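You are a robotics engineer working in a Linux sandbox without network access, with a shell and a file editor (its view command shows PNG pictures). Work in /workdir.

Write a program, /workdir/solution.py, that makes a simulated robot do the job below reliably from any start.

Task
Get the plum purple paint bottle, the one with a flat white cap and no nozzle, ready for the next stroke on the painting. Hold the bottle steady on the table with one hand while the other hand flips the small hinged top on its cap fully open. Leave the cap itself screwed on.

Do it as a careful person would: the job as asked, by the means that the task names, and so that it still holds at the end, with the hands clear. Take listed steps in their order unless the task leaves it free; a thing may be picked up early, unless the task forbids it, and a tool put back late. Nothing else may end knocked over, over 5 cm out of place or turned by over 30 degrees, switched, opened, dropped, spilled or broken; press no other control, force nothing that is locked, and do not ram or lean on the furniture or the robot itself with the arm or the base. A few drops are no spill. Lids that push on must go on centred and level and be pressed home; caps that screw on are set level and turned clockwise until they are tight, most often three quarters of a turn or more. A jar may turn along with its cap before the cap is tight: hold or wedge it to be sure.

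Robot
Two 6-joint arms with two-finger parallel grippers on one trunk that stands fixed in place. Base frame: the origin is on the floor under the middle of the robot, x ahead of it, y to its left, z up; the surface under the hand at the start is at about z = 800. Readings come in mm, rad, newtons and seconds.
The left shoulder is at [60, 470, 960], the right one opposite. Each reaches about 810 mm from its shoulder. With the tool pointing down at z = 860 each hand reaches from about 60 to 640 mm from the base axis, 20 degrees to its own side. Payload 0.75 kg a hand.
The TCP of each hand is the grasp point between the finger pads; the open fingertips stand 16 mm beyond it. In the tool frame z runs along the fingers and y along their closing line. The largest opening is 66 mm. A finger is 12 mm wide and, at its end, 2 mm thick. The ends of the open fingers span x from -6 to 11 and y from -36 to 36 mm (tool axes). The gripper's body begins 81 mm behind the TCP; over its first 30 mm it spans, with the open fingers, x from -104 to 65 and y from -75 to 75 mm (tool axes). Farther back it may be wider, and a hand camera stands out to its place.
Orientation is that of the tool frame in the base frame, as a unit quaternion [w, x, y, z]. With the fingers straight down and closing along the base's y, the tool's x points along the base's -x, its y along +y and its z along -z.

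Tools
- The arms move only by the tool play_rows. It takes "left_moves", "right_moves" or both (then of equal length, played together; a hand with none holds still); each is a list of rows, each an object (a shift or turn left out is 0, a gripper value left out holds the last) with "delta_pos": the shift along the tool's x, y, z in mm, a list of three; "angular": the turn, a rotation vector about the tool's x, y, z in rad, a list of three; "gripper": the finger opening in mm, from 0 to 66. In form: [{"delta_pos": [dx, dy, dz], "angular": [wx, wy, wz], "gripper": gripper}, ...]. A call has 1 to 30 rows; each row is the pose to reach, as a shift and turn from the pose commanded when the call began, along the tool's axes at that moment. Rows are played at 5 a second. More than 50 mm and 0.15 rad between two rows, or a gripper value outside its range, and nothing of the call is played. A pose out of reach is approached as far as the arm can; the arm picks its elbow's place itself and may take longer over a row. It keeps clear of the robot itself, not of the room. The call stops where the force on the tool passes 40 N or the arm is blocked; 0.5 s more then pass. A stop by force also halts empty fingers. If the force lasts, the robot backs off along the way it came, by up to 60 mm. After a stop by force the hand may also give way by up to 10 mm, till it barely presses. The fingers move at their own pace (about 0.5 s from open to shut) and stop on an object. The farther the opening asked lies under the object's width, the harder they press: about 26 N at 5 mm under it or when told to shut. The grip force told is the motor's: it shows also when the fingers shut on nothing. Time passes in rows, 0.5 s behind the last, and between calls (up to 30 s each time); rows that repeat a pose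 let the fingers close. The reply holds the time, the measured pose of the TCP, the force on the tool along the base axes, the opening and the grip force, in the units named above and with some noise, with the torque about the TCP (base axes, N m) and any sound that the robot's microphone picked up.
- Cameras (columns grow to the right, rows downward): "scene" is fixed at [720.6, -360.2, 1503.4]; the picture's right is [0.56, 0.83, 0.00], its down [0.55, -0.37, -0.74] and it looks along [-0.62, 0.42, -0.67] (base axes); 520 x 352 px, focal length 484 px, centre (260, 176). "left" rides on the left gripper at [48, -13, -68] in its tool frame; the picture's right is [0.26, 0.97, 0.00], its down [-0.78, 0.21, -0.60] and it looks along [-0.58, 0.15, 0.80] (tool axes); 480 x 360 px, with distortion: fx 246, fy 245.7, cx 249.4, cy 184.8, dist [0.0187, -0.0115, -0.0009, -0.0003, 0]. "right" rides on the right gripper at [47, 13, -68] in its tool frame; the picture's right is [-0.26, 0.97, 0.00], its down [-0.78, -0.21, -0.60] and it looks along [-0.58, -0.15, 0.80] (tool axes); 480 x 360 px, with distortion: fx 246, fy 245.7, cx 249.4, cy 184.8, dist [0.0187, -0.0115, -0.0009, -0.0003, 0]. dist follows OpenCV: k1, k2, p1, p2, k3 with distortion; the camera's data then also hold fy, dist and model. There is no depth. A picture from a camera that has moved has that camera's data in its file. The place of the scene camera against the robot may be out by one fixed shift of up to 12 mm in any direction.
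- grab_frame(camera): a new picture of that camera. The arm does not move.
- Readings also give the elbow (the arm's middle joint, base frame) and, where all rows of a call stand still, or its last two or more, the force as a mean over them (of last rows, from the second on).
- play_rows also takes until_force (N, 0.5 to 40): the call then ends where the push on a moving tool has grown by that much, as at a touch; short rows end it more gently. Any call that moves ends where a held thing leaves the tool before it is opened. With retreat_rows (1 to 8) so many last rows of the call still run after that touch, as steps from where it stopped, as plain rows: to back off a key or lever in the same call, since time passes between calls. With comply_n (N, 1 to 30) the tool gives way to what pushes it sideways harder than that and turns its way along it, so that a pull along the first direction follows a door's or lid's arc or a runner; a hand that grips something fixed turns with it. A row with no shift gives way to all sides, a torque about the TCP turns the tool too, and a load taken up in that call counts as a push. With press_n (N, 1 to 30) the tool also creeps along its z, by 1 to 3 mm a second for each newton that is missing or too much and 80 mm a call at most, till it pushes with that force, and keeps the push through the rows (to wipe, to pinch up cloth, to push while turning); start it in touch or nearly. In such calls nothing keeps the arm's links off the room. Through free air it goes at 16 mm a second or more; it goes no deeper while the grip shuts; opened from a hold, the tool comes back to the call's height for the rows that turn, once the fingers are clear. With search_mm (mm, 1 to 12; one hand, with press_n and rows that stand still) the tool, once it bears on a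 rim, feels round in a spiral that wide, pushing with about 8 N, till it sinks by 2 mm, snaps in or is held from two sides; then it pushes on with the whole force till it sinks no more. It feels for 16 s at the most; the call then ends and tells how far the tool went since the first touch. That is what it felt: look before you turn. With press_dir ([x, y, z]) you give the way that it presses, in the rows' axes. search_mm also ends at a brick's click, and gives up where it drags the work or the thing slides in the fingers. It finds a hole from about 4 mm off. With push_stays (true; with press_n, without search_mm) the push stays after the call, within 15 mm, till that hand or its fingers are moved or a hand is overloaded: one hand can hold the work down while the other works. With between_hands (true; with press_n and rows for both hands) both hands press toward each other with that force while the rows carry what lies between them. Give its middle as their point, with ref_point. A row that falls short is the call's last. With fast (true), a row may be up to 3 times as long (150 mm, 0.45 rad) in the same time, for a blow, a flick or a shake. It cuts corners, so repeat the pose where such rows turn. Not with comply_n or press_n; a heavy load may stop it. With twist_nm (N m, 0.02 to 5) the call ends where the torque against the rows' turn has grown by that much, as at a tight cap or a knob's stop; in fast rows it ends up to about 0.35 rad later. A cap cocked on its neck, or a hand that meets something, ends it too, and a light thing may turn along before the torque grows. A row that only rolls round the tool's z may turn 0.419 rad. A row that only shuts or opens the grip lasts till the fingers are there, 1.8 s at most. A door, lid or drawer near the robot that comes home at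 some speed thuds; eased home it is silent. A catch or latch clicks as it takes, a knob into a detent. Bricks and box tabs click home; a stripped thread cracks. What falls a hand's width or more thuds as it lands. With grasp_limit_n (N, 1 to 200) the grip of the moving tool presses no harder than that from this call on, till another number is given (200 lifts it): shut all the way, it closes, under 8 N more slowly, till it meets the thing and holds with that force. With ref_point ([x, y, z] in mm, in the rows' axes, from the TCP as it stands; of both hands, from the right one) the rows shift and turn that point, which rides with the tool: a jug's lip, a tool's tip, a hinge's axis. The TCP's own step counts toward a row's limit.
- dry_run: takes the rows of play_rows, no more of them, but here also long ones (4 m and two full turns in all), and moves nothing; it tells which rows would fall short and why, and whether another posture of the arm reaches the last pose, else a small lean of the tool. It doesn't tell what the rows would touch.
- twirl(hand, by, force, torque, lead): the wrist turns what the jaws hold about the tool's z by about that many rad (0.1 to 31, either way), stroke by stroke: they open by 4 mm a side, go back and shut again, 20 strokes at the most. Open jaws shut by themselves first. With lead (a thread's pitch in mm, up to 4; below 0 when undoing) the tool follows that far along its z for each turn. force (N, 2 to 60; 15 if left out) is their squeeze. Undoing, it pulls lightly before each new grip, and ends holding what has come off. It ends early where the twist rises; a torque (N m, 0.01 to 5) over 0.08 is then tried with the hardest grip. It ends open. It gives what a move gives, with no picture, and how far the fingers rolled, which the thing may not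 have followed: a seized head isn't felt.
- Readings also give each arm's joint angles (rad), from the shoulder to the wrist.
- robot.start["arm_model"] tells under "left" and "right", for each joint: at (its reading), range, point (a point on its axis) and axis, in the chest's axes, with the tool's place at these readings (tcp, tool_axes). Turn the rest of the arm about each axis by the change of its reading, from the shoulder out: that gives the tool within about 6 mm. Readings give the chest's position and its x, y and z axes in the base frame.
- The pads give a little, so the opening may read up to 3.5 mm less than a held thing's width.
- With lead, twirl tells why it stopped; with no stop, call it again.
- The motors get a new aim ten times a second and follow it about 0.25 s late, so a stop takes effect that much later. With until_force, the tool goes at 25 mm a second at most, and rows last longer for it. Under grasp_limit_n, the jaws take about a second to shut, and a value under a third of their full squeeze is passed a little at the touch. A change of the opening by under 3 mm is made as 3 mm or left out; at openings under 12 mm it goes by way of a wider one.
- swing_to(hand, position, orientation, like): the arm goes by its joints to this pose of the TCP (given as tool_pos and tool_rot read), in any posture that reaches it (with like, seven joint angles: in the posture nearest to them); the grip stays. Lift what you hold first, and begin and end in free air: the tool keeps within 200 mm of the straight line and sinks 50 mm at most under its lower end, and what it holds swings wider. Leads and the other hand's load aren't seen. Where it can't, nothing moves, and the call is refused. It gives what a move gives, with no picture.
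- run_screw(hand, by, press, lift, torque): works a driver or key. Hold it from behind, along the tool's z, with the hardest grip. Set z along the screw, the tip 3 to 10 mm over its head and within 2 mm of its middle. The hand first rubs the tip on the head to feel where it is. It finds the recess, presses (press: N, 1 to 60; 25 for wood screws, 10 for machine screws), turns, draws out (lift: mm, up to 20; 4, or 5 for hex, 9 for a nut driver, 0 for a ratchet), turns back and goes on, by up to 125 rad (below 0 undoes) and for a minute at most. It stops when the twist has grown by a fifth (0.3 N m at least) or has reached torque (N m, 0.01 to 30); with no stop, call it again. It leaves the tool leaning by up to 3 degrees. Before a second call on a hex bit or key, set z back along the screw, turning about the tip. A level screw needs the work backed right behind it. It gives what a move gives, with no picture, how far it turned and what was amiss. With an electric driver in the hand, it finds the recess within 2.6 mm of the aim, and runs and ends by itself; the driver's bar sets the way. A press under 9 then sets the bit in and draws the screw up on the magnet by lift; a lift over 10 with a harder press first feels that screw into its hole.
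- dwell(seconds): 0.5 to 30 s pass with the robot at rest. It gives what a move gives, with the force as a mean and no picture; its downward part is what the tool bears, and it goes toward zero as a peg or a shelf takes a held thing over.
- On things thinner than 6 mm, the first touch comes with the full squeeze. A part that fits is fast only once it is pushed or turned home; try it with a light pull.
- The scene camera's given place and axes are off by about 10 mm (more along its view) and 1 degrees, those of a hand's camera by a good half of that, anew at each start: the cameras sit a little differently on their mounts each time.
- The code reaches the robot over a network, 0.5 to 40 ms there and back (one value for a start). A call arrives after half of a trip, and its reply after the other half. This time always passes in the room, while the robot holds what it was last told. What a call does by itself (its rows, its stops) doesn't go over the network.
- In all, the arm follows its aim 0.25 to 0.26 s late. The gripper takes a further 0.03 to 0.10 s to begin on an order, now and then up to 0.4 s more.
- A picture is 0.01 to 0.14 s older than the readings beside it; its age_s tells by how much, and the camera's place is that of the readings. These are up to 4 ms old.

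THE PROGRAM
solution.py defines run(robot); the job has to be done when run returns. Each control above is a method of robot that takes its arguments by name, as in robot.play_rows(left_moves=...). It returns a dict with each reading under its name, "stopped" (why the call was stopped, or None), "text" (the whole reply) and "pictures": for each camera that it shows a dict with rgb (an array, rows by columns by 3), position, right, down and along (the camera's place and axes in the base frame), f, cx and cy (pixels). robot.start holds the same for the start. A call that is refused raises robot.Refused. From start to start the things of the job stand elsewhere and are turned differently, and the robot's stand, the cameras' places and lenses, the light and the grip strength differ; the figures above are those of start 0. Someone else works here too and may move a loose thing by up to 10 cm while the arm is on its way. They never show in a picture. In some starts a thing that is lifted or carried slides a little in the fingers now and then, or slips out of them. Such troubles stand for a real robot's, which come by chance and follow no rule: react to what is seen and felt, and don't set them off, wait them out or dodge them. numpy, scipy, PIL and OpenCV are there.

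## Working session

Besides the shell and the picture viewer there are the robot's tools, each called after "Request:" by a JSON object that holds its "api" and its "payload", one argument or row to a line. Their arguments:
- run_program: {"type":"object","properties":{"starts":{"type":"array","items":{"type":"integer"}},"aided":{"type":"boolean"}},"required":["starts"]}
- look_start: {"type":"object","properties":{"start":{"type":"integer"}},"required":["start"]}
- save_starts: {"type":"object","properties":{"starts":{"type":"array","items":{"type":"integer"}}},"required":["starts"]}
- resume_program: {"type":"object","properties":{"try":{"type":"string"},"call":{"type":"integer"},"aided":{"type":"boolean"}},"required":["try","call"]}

Start 0 reads:
clock: 0.0
left_tool_pos: [285.1, 57.3, 1102.6]
left_tool_rot: [-0.003, 0.0, 1.0, 0.006]
left_ft_force: [0.5, 0.6, 0.0]
left_wrist_torque: [0.03, -0.02, -0.01]
left_finger_gap: 66.0
left_grip_force: 0.2
left_joint angles: [1.072, 0.48, 0.0, 0.738, 0.0, 1.937, 1.07]
left_elbow: [152.1, 302.0, 1199.0]
right_tool_pos: [340.0, -244.3, 1104.8]
right_tool_rot: [-0.003, -0.001, 1.0, -0.003]
right_ft_force: [-0.4, 0.3, -0.6]
right_wrist_torque: [0.02, -0.03, -0.01]
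right_finger_gap: 66.0
right_grip_force: 0.0
right_joint angles: [0.679, 0.017, 0.0, 1.4, -0.002, 1.733, 0.677]
right_elbow: [111.2, -429.0, 1258.9]
chest position: [-0.0, -0.1, 960.2]
chest axes: [[1.0, 0.0, 0.0], [0.0, 1.0, 0.0], [0.0, 0.0, 1.0]]
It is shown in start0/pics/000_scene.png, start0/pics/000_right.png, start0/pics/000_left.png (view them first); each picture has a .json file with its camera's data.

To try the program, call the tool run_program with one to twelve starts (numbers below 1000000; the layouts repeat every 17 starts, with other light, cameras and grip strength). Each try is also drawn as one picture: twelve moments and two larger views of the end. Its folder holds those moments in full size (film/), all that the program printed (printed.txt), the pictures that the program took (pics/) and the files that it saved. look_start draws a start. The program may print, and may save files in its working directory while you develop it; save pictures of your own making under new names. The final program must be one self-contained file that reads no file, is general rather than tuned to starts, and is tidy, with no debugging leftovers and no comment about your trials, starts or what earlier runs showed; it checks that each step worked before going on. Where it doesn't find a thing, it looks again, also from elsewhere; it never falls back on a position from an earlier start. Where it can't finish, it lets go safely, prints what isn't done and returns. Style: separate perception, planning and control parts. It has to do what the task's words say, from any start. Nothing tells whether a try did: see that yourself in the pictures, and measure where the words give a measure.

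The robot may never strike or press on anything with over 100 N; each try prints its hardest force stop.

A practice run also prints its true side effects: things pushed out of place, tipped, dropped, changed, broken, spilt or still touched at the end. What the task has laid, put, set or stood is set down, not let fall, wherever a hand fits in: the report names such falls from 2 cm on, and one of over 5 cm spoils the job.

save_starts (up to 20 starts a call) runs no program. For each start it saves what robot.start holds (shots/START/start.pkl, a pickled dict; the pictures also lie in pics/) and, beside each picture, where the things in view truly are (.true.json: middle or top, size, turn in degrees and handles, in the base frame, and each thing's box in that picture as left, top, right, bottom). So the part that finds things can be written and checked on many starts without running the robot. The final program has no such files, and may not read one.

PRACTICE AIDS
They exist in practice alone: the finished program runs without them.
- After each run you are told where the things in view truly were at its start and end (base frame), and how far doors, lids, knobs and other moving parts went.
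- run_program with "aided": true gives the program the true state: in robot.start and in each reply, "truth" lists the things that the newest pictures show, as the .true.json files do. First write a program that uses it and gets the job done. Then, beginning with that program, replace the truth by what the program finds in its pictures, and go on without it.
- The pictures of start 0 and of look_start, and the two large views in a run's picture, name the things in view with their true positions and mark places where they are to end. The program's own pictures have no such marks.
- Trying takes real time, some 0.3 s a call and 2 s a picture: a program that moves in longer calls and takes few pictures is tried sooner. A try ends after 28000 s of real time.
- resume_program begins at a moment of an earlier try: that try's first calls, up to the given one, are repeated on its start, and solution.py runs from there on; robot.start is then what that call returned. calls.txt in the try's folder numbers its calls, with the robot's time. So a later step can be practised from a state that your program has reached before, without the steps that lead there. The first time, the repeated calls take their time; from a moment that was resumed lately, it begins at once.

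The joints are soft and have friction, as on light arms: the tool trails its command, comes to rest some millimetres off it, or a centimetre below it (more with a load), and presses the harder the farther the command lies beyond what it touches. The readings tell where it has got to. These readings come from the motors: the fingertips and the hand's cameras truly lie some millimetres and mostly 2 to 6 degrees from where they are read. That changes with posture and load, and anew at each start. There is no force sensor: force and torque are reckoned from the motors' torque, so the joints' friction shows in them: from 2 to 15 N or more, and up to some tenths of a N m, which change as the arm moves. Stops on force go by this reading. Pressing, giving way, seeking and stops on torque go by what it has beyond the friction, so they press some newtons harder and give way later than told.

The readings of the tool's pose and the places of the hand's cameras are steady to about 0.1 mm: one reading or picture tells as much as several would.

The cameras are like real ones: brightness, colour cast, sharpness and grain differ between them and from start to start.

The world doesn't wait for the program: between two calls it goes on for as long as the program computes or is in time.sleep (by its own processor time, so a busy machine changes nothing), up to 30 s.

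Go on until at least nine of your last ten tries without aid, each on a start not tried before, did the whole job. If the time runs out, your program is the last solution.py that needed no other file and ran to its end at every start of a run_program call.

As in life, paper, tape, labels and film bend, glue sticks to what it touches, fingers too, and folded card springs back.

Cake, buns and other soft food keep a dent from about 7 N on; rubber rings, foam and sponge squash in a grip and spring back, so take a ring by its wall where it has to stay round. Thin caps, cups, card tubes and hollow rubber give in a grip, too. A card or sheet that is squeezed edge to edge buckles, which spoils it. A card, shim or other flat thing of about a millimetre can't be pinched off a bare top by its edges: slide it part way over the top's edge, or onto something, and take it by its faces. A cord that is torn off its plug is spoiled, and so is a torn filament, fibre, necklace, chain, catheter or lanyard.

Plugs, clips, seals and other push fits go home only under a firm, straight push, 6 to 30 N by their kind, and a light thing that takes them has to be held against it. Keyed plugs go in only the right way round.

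```bash
cd /workdir; ls -laR . | head -50; cat start0/pics/*.json; nproc; free -g; python3 -V; pip list 2>/dev/null
```

```text
.:
total 16
drwxr-xr-x  4 agent agent 4096 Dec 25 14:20 .
drwxr-xr-x 22 root  root  4096 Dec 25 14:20 ..
drwxr-xr-x  2 agent agent 4096 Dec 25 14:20 pics
drwxr-xr-x  3 agent agent 4096 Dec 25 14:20 start0

./pics:
total 8
drwxr-xr-x 2 agent agent 4096 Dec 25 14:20 .
drwxr-xr-x 4 agent agent 4096 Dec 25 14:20 ..

./start0:
total 12
drwxr-xr-x 3 agent agent 4096 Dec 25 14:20 .
drwxr-xr-x 4 agent agent 4096 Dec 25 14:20 ..
drwxr-xr-x 2 agent agent 4096 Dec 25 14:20 pics

./start0/pics:
total 640
drwxr-xr-x 2 agent agent   4096 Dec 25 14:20 .
drwxr-xr-x 3 agent agent   4096 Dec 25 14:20 ..
-rw-r--r-- 1 agent agent    275 Jan  1  1970 000_left.json
-rw-r--r-- 1 agent agent 182702 Jan  1  1970 000_left.png
-rw-r--r-- 1 agent agent    279 Jan  1  1970 000_right.json
-rw-r--r-- 1 agent agent 194338 Jan  1  1970 000_right.png
-rw-r--r-- 1 agent agent    194 Jan  1  1970 000_scene.json
-rw-r--r-- 1 agent agent 252170 Jan  1  1970 000_scene.png
{"position": [238.4, 42.8, 1171.2], "right": [-0.2545, 0.9669, 0.0138], "down": [0.7803, 0.1969, 0.5936], "along": [0.5714, 0.1618, -0.8046], "f": 246.0, "cx": 249.4, "cy": 184.8, "fy": 245.7, "dist": [0.0187, -0.0115, -0.0009, -0.0003, 0], "model": "radial", "age_s": 0.026}{"position": [292.9, -231.2, 1172.6], "right": [0.2548, 0.9669, -0.0075], "down": [0.7802, -0.2011, 0.5925], "along": [0.5713, -0.1568, -0.8057], "f": 246.0, "cx": 249.4, "cy": 184.8, "fy": 245.7, "dist": [0.0187, -0.0115, -0.0009, -0.0003, 0], "model": "radial", "age_s": 0.043}{"position": [720.6, -360.2, 1503.4], "right": [0.5603, 0.8283, 0.0], "down": [0.5526, -0.3738, -0.7449], "along": [-0.617, 0.4173, -0.6672], "f": 483.6, "cx": 260.0, "cy":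 176.0, "age_s": 0.07}2
               total        used        free      shared  buff/cache   available
Mem:               3           0           3           0           0           3
Swap:              0           0           0
Python 3.13.15
```

View /workdir/start0/pics/000_scene.png

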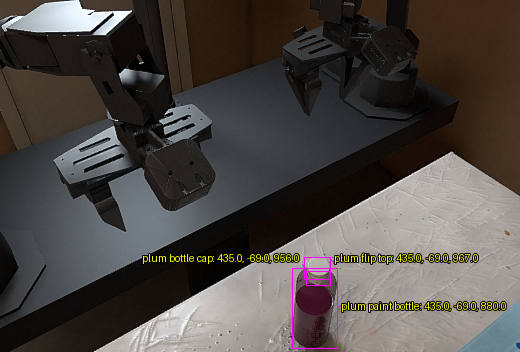

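View /workdir/start0/pics/000_right.png

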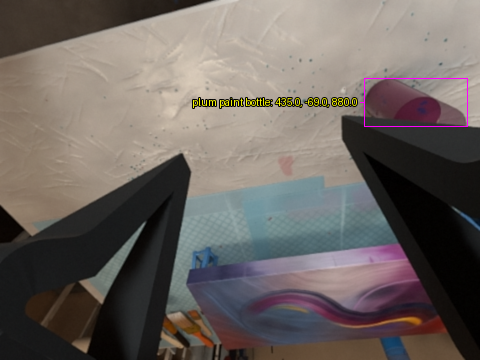

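View /workdir/start0/pics/000_left.png

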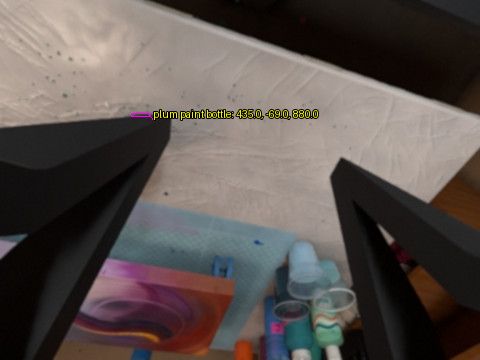

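Request:
{"api": "save_starts", "payload": {
  "starts": [0,1,2,3,4,5,6,7,8,9,10,11,12,13,14,15,16]
}}

```text
shots/0: start.pkl, pics/000_scene.true.json, pics/000_right.true.json, pics/000_left.true.json
shots/1: start.pkl, pics/000_scene.true.json, pics/000_right.true.json, pics/000_left.true.json
shots/2: start.pkl, pics/000_scene.true.json, pics/000_right.true.json, pics/000_left.true.json
shots/3: start.pkl, pics/000_scene.true.json, pics/000_right.true.json, pics/000_left.true.json
shots/4: start.pkl, pics/000_scene.true.json, pics/000_right.true.json, pics/000_left.true.json
shots/5: start.pkl, pics/000_scene.true.json, pics/000_right.true.json, pics/000_left.true.json
shots/6: start.pkl, pics/000_scene.true.json, pics/000_right.true.json, pics/000_left.true.json
shots/7: start.pkl, pics/000_scene.true.json, pics/000_right.true.json, pics/000_left.true.json
shots/8: start.pkl, pics/000_scene.true.json, pics/000_right.true.json, pics/000_left.true.json
shots/9: start.pkl, pics/000_scene.true.json, pics/000_right.true.json, pics/000_left.true.json
shots/10: start.pkl, pics/000_scene.true.json, pics/000_right.true.json, pics/000_left.true.json
shots/11: start.pkl, pics/000_scene.true.json, pics/000_right.true.json, pics/000_left.true.json
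shots/12: start.pkl, pics/000_scene.true.json, pics/000_right.true.json, pics/000_left.true.json
shots/13: start.pkl, pics/000_scene.true.json, pics/000_right.true.json, pics/000_left.true.json
shots/14: start.pkl, pics/000_scene.true.json, pics/000_right.true.json, pics/000_left.true.json
shots/15: start.pkl, pics/000_scene.true.json, pics/000_right.true.json, pics/000_left.true.json
shots/16: start.pkl, pics/000_scene.true.json, pics/000_right.true.json, pics/000_left.true.json
```

Request:
{"api": "look_start", "payload": {
  "start": 1
}}

```text
clock: 0.0
left_tool_pos: [285.1, 56.0, 1102.3]
left_tool_rot: [-0.003, 0.001, 1.0, 0.006]
left_ft_force: [1.4, -2.4, 1.9]
left_wrist_torque: [0.06, 0.02, 0.02]
left_finger_gap: 66.0
left_grip_force: 0.0
left_joint angles: [1.073, 0.487, 0.0, 0.728, 0.0, 1.943, 1.072]
left_elbow: [152.0, 300.9, 1197.1]
right_tool_pos: [298.2, -191.7, 1104.0]
right_tool_rot: [-0.003, -0.001, 1.0, -0.004]
right_ft_force: [0.0, -0.8, -0.4]
right_wrist_torque: [0.05, -0.05, 0.01]
right_finger_gap: 66.0
right_grip_force: 0.0
right_joint angles: [0.864, 0.042, 0.0, 1.374, 0.0, 1.738, 0.862]
right_elbow: [107.1, -414.9, 1256.9]
chest position: [0.1, -0.1, 959.9]
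chest axes: [[1.0, 0.0, 0.0], [0.0, 1.0, 0.0], [0.0, 0.0, 1.0]]
pictures: runs/002_start1/pics/000_scene.png, runs/002_start1/pics/000_right.png, runs/002_start1/pics/000_left.png
```

```bash
cd /workdir; ls shots/0 shots/0/pics; for f in shots/0/pics/*.true.json; do echo $f; cat $f; echo; done; python3 -c "
import pickle
d=pickle.load(open('shots/0/start.pkl','rb'))
for k,v in d.items():
    if k=='pictures':
        for c,p in v.items(): print(c,{a:(b if a!='rgb' else b.shape) for a,b in p.items()})
    else: print(k,':',v)
"; python3 -c "import cv2,scipy,numpy;print(cv2.__version__,scipy.__version__,numpy.__version__)"; python3 -c "import matplotlib"; python3 -c "import torch"; python3 -c "import mujoco"; which gcc g++
```

```text
shots/0:
pics
start.pkl

shots/0/pics:
000_left.json
000_left.png
000_left.true.json
000_right.json
000_right.png
000_right.true.json
000_scene.json
000_scene.png
000_scene.true.json
shots/0/pics/000_left.true.json
{"time_s": 0.0, "things": [{"name": "plum paint bottle", "centre": [435.0, -69.0, 880.0], "size": [56.0, 56.0, 160.0], "yaw": -51.0, "tilt": 0, "foot_top_z": [800.0, 960.0], "box": [131, 113, 149, 116]}, {"name": "plum flip top", "centre": [435.0, -69.0, 967.0], "handles": [[421.0, -80.0, 968.0]], "moves": "turns", "axis": [-0.63, 0.77, 0.0], "pivot": [447.0, -59.0, 964.0], "now": -0.0, "shut_open": [0.0, 130.0]}, {"name": "plum bottle cap", "centre": [435.0, -69.0, 956.0], "size": [31.0, 31.0, 14.0], "yaw": -51.0, "tilt": 0, "foot_top_z": [949.0, 963.0]}]}
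shots/0/pics/000_right.true.json
{"time_s": 0.0, "things": [{"name": "plum paint bottle", "centre": [435.0, -69.0, 880.0], "size": [56.0, 56.0, 160.0], "yaw": -51.0, "tilt": 0, "foot_top_z": [800.0, 960.0], "box": [364, 78, 467, 126]}, {"name": "plum flip top", "centre": [435.0, -69.0, 967.0], "handles": [[421.0, -80.0, 968.0]], "moves": "turns", "axis": [-0.63, 0.77, 0.0], "pivot": [447.0, -59.0, 964.0], "now": -0.0, "shut_open": [0.0, 130.0]}, {"name": "plum bottle cap", "centre": [435.0, -69.0, 956.0], "size": [31.0, 31.0, 14.0], "yaw": -51.0, "tilt": 0, "foot_top_z": [949.0, 963.0]}]}
shots/0/pics/000_scene.true.json
{"time_s": 0.0, "things": [{"name": "plum paint bottle", "centre": [435.0, -69.0, 880.0], "size": [56.0, 56.0, 160.0], "yaw": -51.0, "tilt": 0, "foot_top_z": [800.0, 960.0], "box": [292, 268, 337, 348]}, {"name": "plum flip top", "centre": [435.0, -69.0, 967.0], "handles": [[421.0, -80.0, 968.0]], "moves": "turns", "axis": [-0.63, 0.77, 0.0], "pivot": [447.0, -59.0, 964.0], "now": -0.0, "shut_open": [0.0, 130.0], "box": [304, 257, 330, 279]}, {"name": "plum bottle cap", "centre": [435.0, -69.0, 956.0], "size": [31.0, 31.0, 14.0], "yaw": -51.0, "tilt": 0, "foot_top_z": [949.0, 963.0], "box": [306, 271, 330, 285]}]}
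stopped : None
text : clock: 0.0
left_tool_pos: [285.1, 57.3, 1102.6]
left_tool_rot: [-0.003, 0.0, 1.0, 0.006]
left_ft_force: [0.5, 0.6, 0.0]
left_wrist_torque: [0.03, -0.02, -0.01]
left_finger_gap: 66.0
left_grip_force: 0.2
left_joint angles: [1.072, 0.48, 0.0, 0.738, 0.0, 1.937, 1.07]
left_elbow: [152.1, 302.0, 1199.0]
right_tool_pos: [340.0, -244.3, 1104.8]
right_tool_rot: [-0.003, -0.001, 1.0, -0.003]
right_ft_force: [-0.4, 0.3, -0.6]
right_wrist_torque: [0.02, -0.03, -0.01]
right_finger_gap: 66.0
right_grip_force: 0.0
right_joint angles: [0.679, 0.017, 0.0, 1.4, -0.002, 1.733, 0.677]
right_elbow: [111.2, -429.0, 1258.9]
chest position: [-0.0, -0.1, 960.2]
chest axes: [[1.0, 0.0, 0.0], [0.0, 1.0, 0.0], [0.0, 0.0, 1.0]]
clock : 0.0
left_tool_pos : [285.1, 57.3, 1102.6]
left_tool_rot : [-0.003, 0.0, 1.0, 0.006]
left_ft_force : [0.5, 0.6, 0.0]
left_wrist_torque : [0.03, -0.02, -0.01]
left_finger_gap : 66.0
left_grip_force : 0.2
left_joint angles : [1.072, 0.48, 0.0, 0.738, 0.0, 1.937, 1.07]
left_elbow : [152.1, 302.0, 1199.0]
right_tool_pos : [340.0, -244.3, 1104.8]
right_tool_rot : [-0.003, -0.001, 1.0, -0.003]
right_ft_force : [-0.4, 0.3, -0.6]
right_wrist_torque : [0.02, -0.03, -0.01]
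right_finger_gap : 66.0
right_grip_force : 0.0
right_joint angles : [0.679, 0.017, 0.0, 1.4, -0.002, 1.733, 0.677]
right_elbow : [111.2, -429.0, 1258.9]
chest position : [-0.0, -0.1, 960.2]
chest axes : [[1.0, 0.0, 0.0], [0.0, 1.0, 0.0], [0.0, 0.0, 1.0]]
scene {'position': array([ 720.6, -360.2, 1503.4]), 'right': array([0.5603, 0.8283, 0.    ]), 'down': array([ 0.5526, -0.3738, -0.7449]), 'along': array([-0.617 ,  0.4173, -0.6672]), 'f': 483.6, 'cx': 260.0, 'cy': 176.0, 'age_s': 0.07, 'rgb': (352, 520, 3)}
right {'position': array([ 292.9, -231.2, 1172.6]), 'right': array([ 0.2548,  0.9669, -0.0075]), 'down': array([ 0.7802, -0.2011,  0.5925]), 'along': array([ 0.5713, -0.1568, -0.8057]), 'f': 246.0, 'cx': 249.4, 'cy': 184.8, 'fy': 245.7, 'dist': array([ 0.0187, -0.0115, -0.0009, -0.0003,  0.    ]), 'model': 'radial', 'age_s': 0.043, 'rgb': (360, 480, 3)}
left {'position': array([ 238.4,   42.8, 1171.2]), 'right': array([-0.2545,  0.9669,  0.0138]), 'down': array([0.7803, 0.1969, 0.5936]), 'along': array([ 0.5714,  0.1618, -0.8046]), 'f': 246.0, 'cx': 249.4, 'cy': 184.8, 'fy': 245.7, 'dist': array([ 0.0187, -0.0115, -0.0009, -0.0003,  0.    ]), 'model': 'radial', 'age_s': 0.026, 'rgb': (360, 480, 3)}
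arm_model : {'left': {'at': [1.07198, 0.48014, 0.0, 0.73758, 0.00035, 1.93732, 1.07041], 'range': [[-3.05433, 3.05433], [-1.81514, 1.22173], [0.0, 0.0], [0.03491, 3.10669], [-3.05433, 3.05433], [-1.8326, 2.19911], [-3.05433, 3.05433]], 'point': [[60.0, 470.0, -48.1], [60.0, 470.0, 0.0], [60.0, 470.0, 0.0], [151.6, 301.9, 238.6], [241.4, 137.2, 307.7], [286.3, 54.8, 342.3], [285.5, 56.0, 237.6]], 'axis': [[0.0, 0.0, -1.0], [0.8781, 0.4785, 0.0], [0.0, 0.0, 0.0], [0.8781, 0.4785, 0.0], [-0.4489, 0.8239, -0.3458], [0.8782, 0.4783, -0.0004], [0.0068, -0.0116, 0.9999]], 'slides': [False, False, False, False, False, False, False], 'tcp': [285.0, 57.1, 142.6], 'tool_axes': [[-1.0, 0.0009, 0.006], [0.0009, 0.9999, 0.0116], [-0.006, 0.0116, -0.9999]]}, 'right': {'at': [0.67946, 0.01833, 0.0, 1.40045, -0.00122, 1.73224, 0.67666], 'range': [[-3.05433, 3.05433], [-1.81514, 1.22173], [0.0, 0.0], [0.03491, 3.10669], [-3.05433, 3.05433], [-1.8326, 2.19911], [-3.05433, 3.05433]], 'point': [[60.0, -470.0, -48.0], [60.0, -470.0, 0.0], [60.0, -470.0, 0.0], [110.6, -429.1, 298.9], [264.4, -304.9, 329.2], [341.3, -242.8, 344.3], [340.6, -243.5, 239.6]], 'axis': [[0.0, 0.0, 1.0], [-0.6284, 0.7779, 0.0], [0.0, 0.0, 0.0], [-0.6284, 0.7779, 0.0], [0.7689, 0.6211, 0.1515], [-0.6283, 0.778, -0.0012], [-0.0066, -0.0068, -1.0]], 'slides': [False, False, False, False, False, False, False], 'tcp': [340.0, -244.2, 144.6], 'tool_axes': [[-1.0, -0.0018, 0.0058], [-0.0018, 1.0, -0.0068], [-0.0058, -0.0068, -1.0]]}}
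4.12.0 1.16.1 2.3.5Traceback (most recent call last):
  File "<string>", line 1, in <module>
    import matplotlib
ModuleNotFoundError: No module named 'matplotlib'
Traceback (most recent call last):
  File "<string>", line 1, in <module>
    import torch
ModuleNotFoundError: No module named 'torch'
which: no gcc in (/usr/local/sbin:/usr/local/bin:/usr/sbin:/usr/bin:/sbin:/bin)
which: no g++ in (/usr/local/sbin:/usr/local/bin:/usr/sbin:/usr/bin:/sbin:/bin)
```

```bash
cd /workdir; mkdir -p dev; cat > dev/truths.py <<'E'
import json,pickle,numpy as np,cv2
ims=[]
for s in range(17):
    T={}
    for c in ['scene','left','right']:
        for t in json.load(open(f'shots/{s}/pics/000_{c}.true.json'))['things']:
            T.setdefault(t['name'],t)
    d=pickle.load(open(f'shots/{s}/start.pkl','rb'))
    print(s,d['left_tool_pos'],d['right_tool_pos'],d['chest position'],d['pictures']['scene']['position'])
    for n,t in T.items():
        print('   ',{k:v for k,v in t.items() if k not in('box','moves')})
    if 'plum flip top' in T:
        t=T['plum flip top'];h=np.array(t['handles'][0])-t['centre'];print('    tab dir',np.degrees(np.arctan2(h[1],h[0])).round())
    ims.append(d['pictures'])
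for c in ['scene','left','right']:
    L=[i[c]['rgb'][...,::-1] for i in ims]; L+= [L[0]*0]*3
    cv2.imwrite(f'dev/all_{c}.png',np.vstack([np.hstack(L[r*4:r*4+4]) for r in range(5)]))
E
python3 dev/truths.py
```

```text
0 [285.1, 57.3, 1102.6] [340.0, -244.3, 1104.8] [-0.0, -0.1, 960.2] [ 720.6 -360.2 1503.4]
    {'name': 'plum paint bottle', 'centre': [435.0, -69.0, 880.0], 'size': [56.0, 56.0, 160.0], 'yaw': -51.0, 'tilt': 0, 'foot_top_z': [800.0, 960.0]}
    {'name': 'plum flip top', 'centre': [435.0, -69.0, 967.0], 'handles': [[421.0, -80.0, 968.0]], 'axis': [-0.63, 0.77, 0.0], 'pivot': [447.0, -59.0, 964.0], 'now': -0.0, 'shut_open': [0.0, 130.0]}
    {'name': 'plum bottle cap', 'centre': [435.0, -69.0, 956.0], 'size': [31.0, 31.0, 14.0], 'yaw': -51.0, 'tilt': 0, 'foot_top_z': [949.0, 963.0]}
    tab dir -142.0
1 [285.1, 56.0, 1102.3] [298.2, -191.7, 1104.0] [0.1, -0.1, 959.9] [ 771.7 -382.7 1494. ]
    {'name': 'plum paint bottle', 'centre': [529.0, -114.0, 880.0], 'size': [56.0, 56.0, 160.0], 'yaw': 122.0, 'tilt': 0, 'foot_top_z': [800.0, 960.0]}
    {'name': 'plum flip top', 'centre': [529.0, -114.0, 967.0], 'handles': [[544.0, -105.0, 968.0]], 'axis': [0.53, -0.85, 0.0], 'pivot': [516.0, -122.0, 964.0], 'now': -0.0, 'shut_open': [0.0, 130.0]}
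    {'name': 'plum bottle cap', 'centre': [529.0, -114.0, 956.0], 'size': [31.0, 31.0, 14.0], 'yaw': 122.0, 'tilt': 0, 'foot_top_z': [949.0, 963.0]}
    tab dir 31.0
2 [282.3, 68.5, 1102.8] [333.9, -251.5, 1104.6] [0.1, 0.0, 960.0] [-104.2 -404.6 1490.2]
    {'name': 'plum paint bottle', 'centre': [378.0, -60.0, 880.0], 'size': [56.0, 56.0, 160.0], 'yaw': 100.0, 'tilt': 0, 'foot_top_z': [800.0, 960.0]}
    {'name': 'plum flip top', 'centre': [378.0, -60.0, 967.0], 'handles': [[395.0, -57.0, 968.0]], 'axis': [0.17, -0.98, 0.0], 'pivot': [363.0, -63.0, 964.0], 'now': -0.0, 'shut_open': [0.0, 130.0]}
    {'name': 'plum bottle cap', 'centre': [378.0, -60.0, 956.0], 'size': [31.0, 31.0, 14.0], 'yaw': 100.0, 'tilt': 0, 'foot_top_z': [949.0, 963.0]}
    tab dir 10.0
3 [282.6, 68.5, 1102.3] [295.6, -195.3, 1104.4] [-0.0, -0.0, 960.0] [ 845.2   64.4 1462.7]
    {'name': 'plum paint bottle', 'centre': [457.0, -113.0, 880.0], 'size': [56.0, 56.0, 160.0], 'yaw': -77.0, 'tilt': 0, 'foot_top_z': [800.0, 960.0]}
    {'name': 'plum flip top', 'centre': [457.0, -113.0, 967.0], 'handles': [[440.0, -117.0, 968.0]], 'axis': [-0.23, 0.97, 0.0], 'pivot': [472.0, -109.0, 964.0], 'now': -0.0, 'shut_open': [0.0, 130.0]}
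    {'name': 'plum bottle cap', 'centre': [457.0, -113.0, 956.0], 'size': [31.0, 31.0, 14.0], 'yaw': -77.0, 'tilt': 0, 'foot_top_z': [949.0, 963.0]}
    tab dir -167.0
4 [274.5, 94.5, 1103.0] [267.6, -112.6, 1104.3] [0.1, -0.1, 960.1] [ 751.2  -42.8 1507.3]
    {'name': 'plum paint bottle', 'centre': [408.0, -25.0, 880.0], 'size': [56.0, 56.0, 160.0], 'yaw': 82.0, 'tilt': 0, 'foot_top_z': [800.0, 960.0]}
    {'name': 'plum flip top', 'centre': [408.0, -25.0, 967.0], 'handles': [[425.0, -28.0, 968.0]], 'axis': [-0.14, -0.99, 0.0], 'pivot': [393.0, -23.0, 964.0], 'now': -0.0, 'shut_open': [0.0, 130.0]}
    {'name': 'plum bottle cap', 'centre': [408.0, -25.0, 956.0], 'size': [31.0, 31.0, 14.0], 'yaw': 82.0, 'tilt': 0, 'foot_top_z': [949.0, 963.0]}
    tab dir -10.0
5 [295.3, 196.0, 1104.1] [279.9, -74.7, 1103.2] [0.1, -0.1, 960.0] [ 896.   -37.4 1390. ]
    {'name': 'plum paint bottle', 'centre': [459.0, 74.0, 880.0], 'size': [56.0, 56.0, 160.0], 'yaw': -23.0, 'tilt': 0, 'foot_top_z': [800.0, 960.0]}
    {'name': 'plum flip top', 'centre': [459.0, 74.0, 967.0], 'handles': [[452.0, 58.0, 968.0]], 'axis': [-0.92, 0.39, 0.0], 'pivot': [465.0, 88.0, 964.0], 'now': -0.0, 'shut_open': [0.0, 130.0]}
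    {'name': 'plum bottle cap', 'centre': [459.0, 74.0, 956.0], 'size': [31.0, 31.0, 14.0], 'yaw': -23.0, 'tilt': 0, 'foot_top_z': [949.0, 963.0]}
    {'name': 'sky blue cup lid', 'centre': [631.0, 384.0, 894.0], 'size': [86.0, 86.0, 7.0], 'yaw': -90.0, 'tilt': 0, 'foot_top_z': [890.0, 897.0]}
    tab dir -114.0
6 [257.1, 135.4, 1136.4] [273.2, -97.5, 1125.1] [0.1, 0.2, 960.0] [1010.5 -333.6 1724.2]
    {'name': 'plum paint bottle', 'centre': [478.0, 5.0, 880.0], 'size': [56.0, 56.0, 160.0], 'yaw': 70.0, 'tilt': 0, 'foot_top_z': [800.0, 960.0]}
    {'name': 'plum flip top', 'centre': [478.0, 5.0, 967.0], 'handles': [[494.0, -1.0, 968.0]], 'axis': [-0.34, -0.94, 0.0], 'pivot': [463.0, 10.0, 964.0], 'now': -0.0, 'shut_open': [0.0, 130.0]}
    {'name': 'plum bottle cap', 'centre': [478.0, 5.0, 956.0], 'size': [31.0, 31.0, 14.0], 'yaw': 70.0, 'tilt': 0, 'foot_top_z': [949.0, 963.0]}
    tab dir -21.0
7 [258.3, 131.9, 1102.9] [275.5, -91.1, 1102.9] [0.1, 0.0, 960.0] [ 706.7  311.9 1543.2]
    {'name': 'plum paint bottle', 'centre': [510.0, 17.0, 880.0], 'size': [56.0, 56.0, 160.0], 'yaw': 114.0, 'tilt': 0, 'foot_top_z': [800.0, 960.0]}
    {'name': 'plum flip top', 'centre': [510.0, 17.0, 967.0], 'handles': [[526.0, 24.0, 968.0]], 'axis': [0.4, -0.92, 0.0], 'pivot': [496.0, 11.0, 964.0], 'now': -0.0, 'shut_open': [0.0, 130.0]}
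    {'name': 'plum bottle cap', 'centre': [510.0, 17.0, 956.0], 'size': [31.0, 31.0, 14.0], 'yaw': 114.0, 'tilt': 0, 'foot_top_z': [949.0, 963.0]}
    tab dir 24.0
8 [277.4, 85.9, 1102.6] [259.6, -129.5, 1104.4] [-0.0, 0.1, 959.9] [ 721.5  265.5 1517.8]
    {'name': 'plum paint bottle', 'centre': [488.0, -69.0, 880.0], 'size': [56.0, 56.0, 160.0], 'yaw': 114.0, 'tilt': 0, 'foot_top_z': [800.0, 960.0]}
    {'name': 'plum flip top', 'centre': [488.0, -69.0, 967.0], 'handles': [[504.0, -62.0, 968.0]], 'axis': [0.41, -0.91, 0.0], 'pivot': [474.0, -76.0, 964.0], 'now': -0.0, 'shut_open': [0.0, 130.0]}
    {'name': 'plum bottle cap', 'centre': [488.0, -69.0, 956.0], 'size': [31.0, 31.0, 14.0], 'yaw': 114.0, 'tilt': 0, 'foot_top_z': [949.0, 963.0]}
    tab dir 24.0
9 [270.1, 106.3, 1103.8] [270.3, -104.9, 1103.0] [-0.1, 0.0, 960.1] [ 809.1  -16.  1602.7]
    {'name': 'plum paint bottle', 'centre': [561.0, 20.0, 880.0], 'size': [56.0, 56.0, 160.0], 'yaw': -129.0, 'tilt': 0, 'foot_top_z': [800.0, 960.0]}
    {'name': 'plum flip top', 'centre': [561.0, 20.0, 967.0], 'handles': [[547.0, 31.0, 968.0]], 'axis': [0.63, 0.77, 0.0], 'pivot': [573.0, 10.0, 964.0], 'now': -0.0, 'shut_open': [0.0, 130.0]}
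    {'name': 'plum bottle cap', 'centre': [561.0, 20.0, 956.0], 'size': [31.0, 31.0, 14.0], 'yaw': -129.0, 'tilt': 0, 'foot_top_z': [949.0, 963.0]}
    tab dir 142.0
10 [278.4, 82.1, 1103.0] [335.9, -249.6, 1104.2] [-0.1, -0.1, 960.0] [ 634.8 -429.4 1498.7]
    {'name': 'plum paint bottle', 'centre': [436.0, -73.0, 880.0], 'size': [56.0, 56.0, 160.0], 'yaw': 33.0, 'tilt': 0, 'foot_top_z': [800.0, 960.0]}
    {'name': 'plum flip top', 'centre': [436.0, -73.0, 967.0], 'handles': [[446.0, -88.0, 968.0]], 'axis': [-0.84, -0.54, 0.0], 'pivot': [428.0, -60.0, 964.0], 'now': -0.0, 'shut_open': [0.0, 130.0]}
    {'name': 'plum bottle cap', 'centre': [436.0, -73.0, 956.0], 'size': [31.0, 31.0, 14.0], 'yaw': 33.0, 'tilt': 0, 'foot_top_z': [949.0, 963.0]}
    tab dir -56.0
11 [275.0, 91.4, 1103.3] [308.8, -173.1, 1103.9] [0.1, -0.1, 960.0] [ 655.2  -33.9 1534.6]
    {'name': 'plum paint bottle', 'centre': [326.0, -19.0, 880.0], 'size': [56.0, 56.0, 160.0], 'yaw': -12.0, 'tilt': 0, 'foot_top_z': [800.0, 960.0]}
    {'name': 'plum flip top', 'centre': [326.0, -19.0, 967.0], 'handles': [[322.0, -36.0, 968.0]], 'axis': [-0.98, 0.22, 0.0], 'pivot': [329.0, -4.0, 964.0], 'now': -0.0, 'shut_open': [0.0, 130.0]}
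    {'name': 'plum bottle cap', 'centre': [326.0, -19.0, 956.0], 'size': [31.0, 31.0, 14.0], 'yaw': -12.0, 'tilt': 0, 'foot_top_z': [949.0, 963.0]}
    tab dir -103.0
12 [310.4, 170.4, 1124.8] [277.4, -84.3, 1103.3] [0.1, 0.1, 960.1] [ 787.9 -227.  1429.8]
    {'name': 'plum paint bottle', 'centre': [438.0, 38.0, 880.0], 'size': [56.0, 56.0, 160.0], 'yaw': -122.0, 'tilt': 0, 'foot_top_z': [800.0, 960.0]}
    {'name': 'plum flip top', 'centre': [438.0, 38.0, 967.0], 'handles': [[423.0, 47.0, 968.0]], 'axis': [0.53, 0.85, 0.0], 'pivot': [451.0, 30.0, 964.0], 'now': -0.0, 'shut_open': [0.0, 130.0]}
    {'name': 'plum bottle cap', 'centre': [438.0, 38.0, 956.0], 'size': [31.0, 31.0, 14.0], 'yaw': -122.0, 'tilt': 0, 'foot_top_z': [949.0, 963.0]}
    {'name': 'sky blue cup lid', 'centre': [631.0, 334.0, 894.0], 'size': [86.0, 86.0, 7.0], 'yaw': -90.0, 'tilt': 0, 'foot_top_z': [890.0, 897.0]}
    tab dir 149.0
13 [284.3, 59.0, 1102.1] [302.7, -183.8, 1104.7] [0.0, -0.2, 959.9] [ 819.9 -125.8 1433.3]
    {'name': 'plum paint bottle', 'centre': [414.0, -93.0, 880.0], 'size': [56.0, 56.0, 160.0], 'yaw': 118.0, 'tilt': 0, 'foot_top_z': [800.0, 960.0]}
    {'name': 'plum flip top', 'centre': [414.0, -93.0, 967.0], 'handles': [[429.0, -85.0, 968.0]], 'axis': [0.47, -0.88, 0.0], 'pivot': [400.0, -100.0, 964.0], 'now': -0.0, 'shut_open': [0.0, 130.0]}
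    {'name': 'plum bottle cap', 'centre': [414.0, -93.0, 956.0], 'size': [31.0, 31.0, 14.0], 'yaw': 118.0, 'tilt': 0, 'foot_top_z': [949.0, 963.0]}
    tab dir 28.0
14 [396.9, 469.6, 1099.4] [388.6, -389.0, 1104.6] [0.1, 0.0, 960.2] [ 879.   456.6 1514.9]
    {'name': 'plum paint bottle', 'centre': [358.0, -127.0, 880.0], 'size': [56.0, 56.0, 160.0], 'yaw': -95.0, 'tilt': 0, 'foot_top_z': [800.0, 960.0]}
    {'name': 'plum flip top', 'centre': [358.0, -127.0, 967.0], 'handles': [[341.0, -126.0, 968.0]], 'axis': [0.09, 1.0, 0.0], 'pivot': [373.0, -128.0, 964.0], 'now': -0.0, 'shut_open': [0.0, 130.0]}
    {'name': 'plum bottle cap', 'centre': [358.0, -127.0, 956.0], 'size': [31.0, 31.0, 14.0], 'yaw': -95.0, 'tilt': 0, 'foot_top_z': [949.0, 963.0]}
    {'name': 'sky blue cup lid', 'centre': [581.0, 334.0, 894.0], 'size': [86.0, 86.0, 7.0], 'yaw': -90.0, 'tilt': 0, 'foot_top_z': [890.0, 897.0]}
    {'name': 'aqua cup lid', 'centre': [623.0, 413.0, 886.0], 'size': [88.0, 88.0, 7.0], 'yaw': 10.0, 'tilt': 0, 'foot_top_z': [882.0, 889.0]}
    {'name': 'mint flip top', 'centre': [697.0, 426.0, 969.0], 'handles': [[683.0, 421.0, 971.0]], 'axis': [-0.34, 0.94, 0.0], 'pivot': [709.0, 431.0, 967.0], 'now': -0.0, 'shut_open': [0.0, 130.0]}
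    {'name': 'mint bottle cap', 'centre': [697.0, 426.0, 957.0], 'size': [26.0, 26.0, 18.0], 'yaw': -70.0, 'tilt': 0, 'foot_top_z': [948.0, 966.0]}
    {'name': 'sky blue paint cup', 'centre': [581.0, 334.0, 847.0], 'size': [79.0, 79.0, 94.0], 'yaw': -90.0, 'tilt': 0, 'foot_top_z': [800.0, 894.0]}
    {'name': 'aqua paint cup', 'centre': [623.0, 413.0, 843.0], 'size': [81.0, 81.0, 86.0], 'yaw': 10.0, 'tilt': 0, 'foot_top_z': [800.0, 886.0]}
    {'name': 'viridian cup lid', 'centre': [670.0, 331.0, 898.0], 'size': [81.0, 81.0, 7.0], 'yaw': -50.0, 'tilt': 0, 'foot_top_z': [894.0, 902.0]}
    {'name': 'teal nozzle tip', 'centre': [730.0, 361.0, 990.0], 'handles': [[734.0, 372.0, 995.0]], 'axis': [0.93, -0.37, 0.0], 'pivot': [727.0, 353.0, 961.0], 'now': -0.0, 'shut_open': [0.0, 130.0]}
    {'name': 'teal nozzle cap', 'centre': [734.0, 372.0, 972.0], 'size': [38.0, 38.0, 46.0], 'yaw': 158.0, 'tilt': 0, 'foot_top_z': [949.0, 995.0]}
    {'name': 'mint paint bottle', 'centre': [697.0, 426.0, 881.0], 'size': [56.0, 56.0, 163.0], 'yaw': -70.0, 'tilt': 0, 'foot_top_z': [800.0, 963.0]}
    {'name': 'canvas riser', 'centre': [680.0, -392.0, 830.0], 'size': [45.0, 45.0, 60.0], 'yaw': -76.0, 'tilt': 0, 'foot_top_z': [800.0, 860.0]}
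    {'name': 'viridian paint cup', 'centre': [670.0, 331.0, 849.0], 'size': [74.0, 74.0, 98.0], 'yaw': -50.0, 'tilt': 0, 'foot_top_z': [800.0, 899.0]}
    {'name': 'teal squeeze bottle', 'centre': [734.0, 372.0, 879.0], 'size': [65.0, 65.0, 158.0], 'yaw': 158.0, 'tilt': 0, 'foot_top_z': [800.0, 958.0]}
    tab dir 177.0
15 [287.1, 42.8, 1102.3] [312.0, -168.3, 1103.8] [-0.1, 0.0, 959.9] [ 887.7 -117.3 1393.6]
    {'name': 'plum paint bottle', 'centre': [444.0, -74.0, 880.0], 'size': [56.0, 56.0, 160.0], 'yaw': -86.0, 'tilt': 0, 'foot_top_z': [800.0, 960.0]}
    {'name': 'plum flip top', 'centre': [444.0, -74.0, 967.0], 'handles': [[427.0, -75.0, 968.0]], 'axis': [-0.08, 1.0, 0.0], 'pivot': [459.0, -73.0, 964.0], 'now': -0.0, 'shut_open': [0.0, 130.0]}
    {'name': 'plum bottle cap', 'centre': [444.0, -74.0, 956.0], 'size': [31.0, 31.0, 14.0], 'yaw': -86.0, 'tilt': 0, 'foot_top_z': [949.0, 963.0]}
    tab dir -177.0
16 [266.7, 115.8, 1133.9] [302.3, -185.2, 1104.4] [-0.1, -0.1, 959.9] [ 729.8 -335.2 1455.6]
    {'name': 'plum paint bottle', 'centre': [428.0, -26.0, 880.0], 'size': [56.0, 56.0, 160.0], 'yaw': -19.0, 'tilt': 0, 'foot_top_z': [800.0, 960.0]}
    {'name': 'plum flip top', 'centre': [428.0, -26.0, 967.0], 'handles': [[422.0, -42.0, 968.0]], 'axis': [-0.94, 0.33, 0.0], 'pivot': [433.0, -11.0, 964.0], 'now': -0.0, 'shut_open': [0.0, 130.0]}
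    {'name': 'plum bottle cap', 'centre': [428.0, -26.0, 956.0], 'size': [31.0, 31.0, 14.0], 'yaw': -19.0, 'tilt': 0, 'foot_top_z': [949.0, 963.0]}
    tab dir -111.0
```

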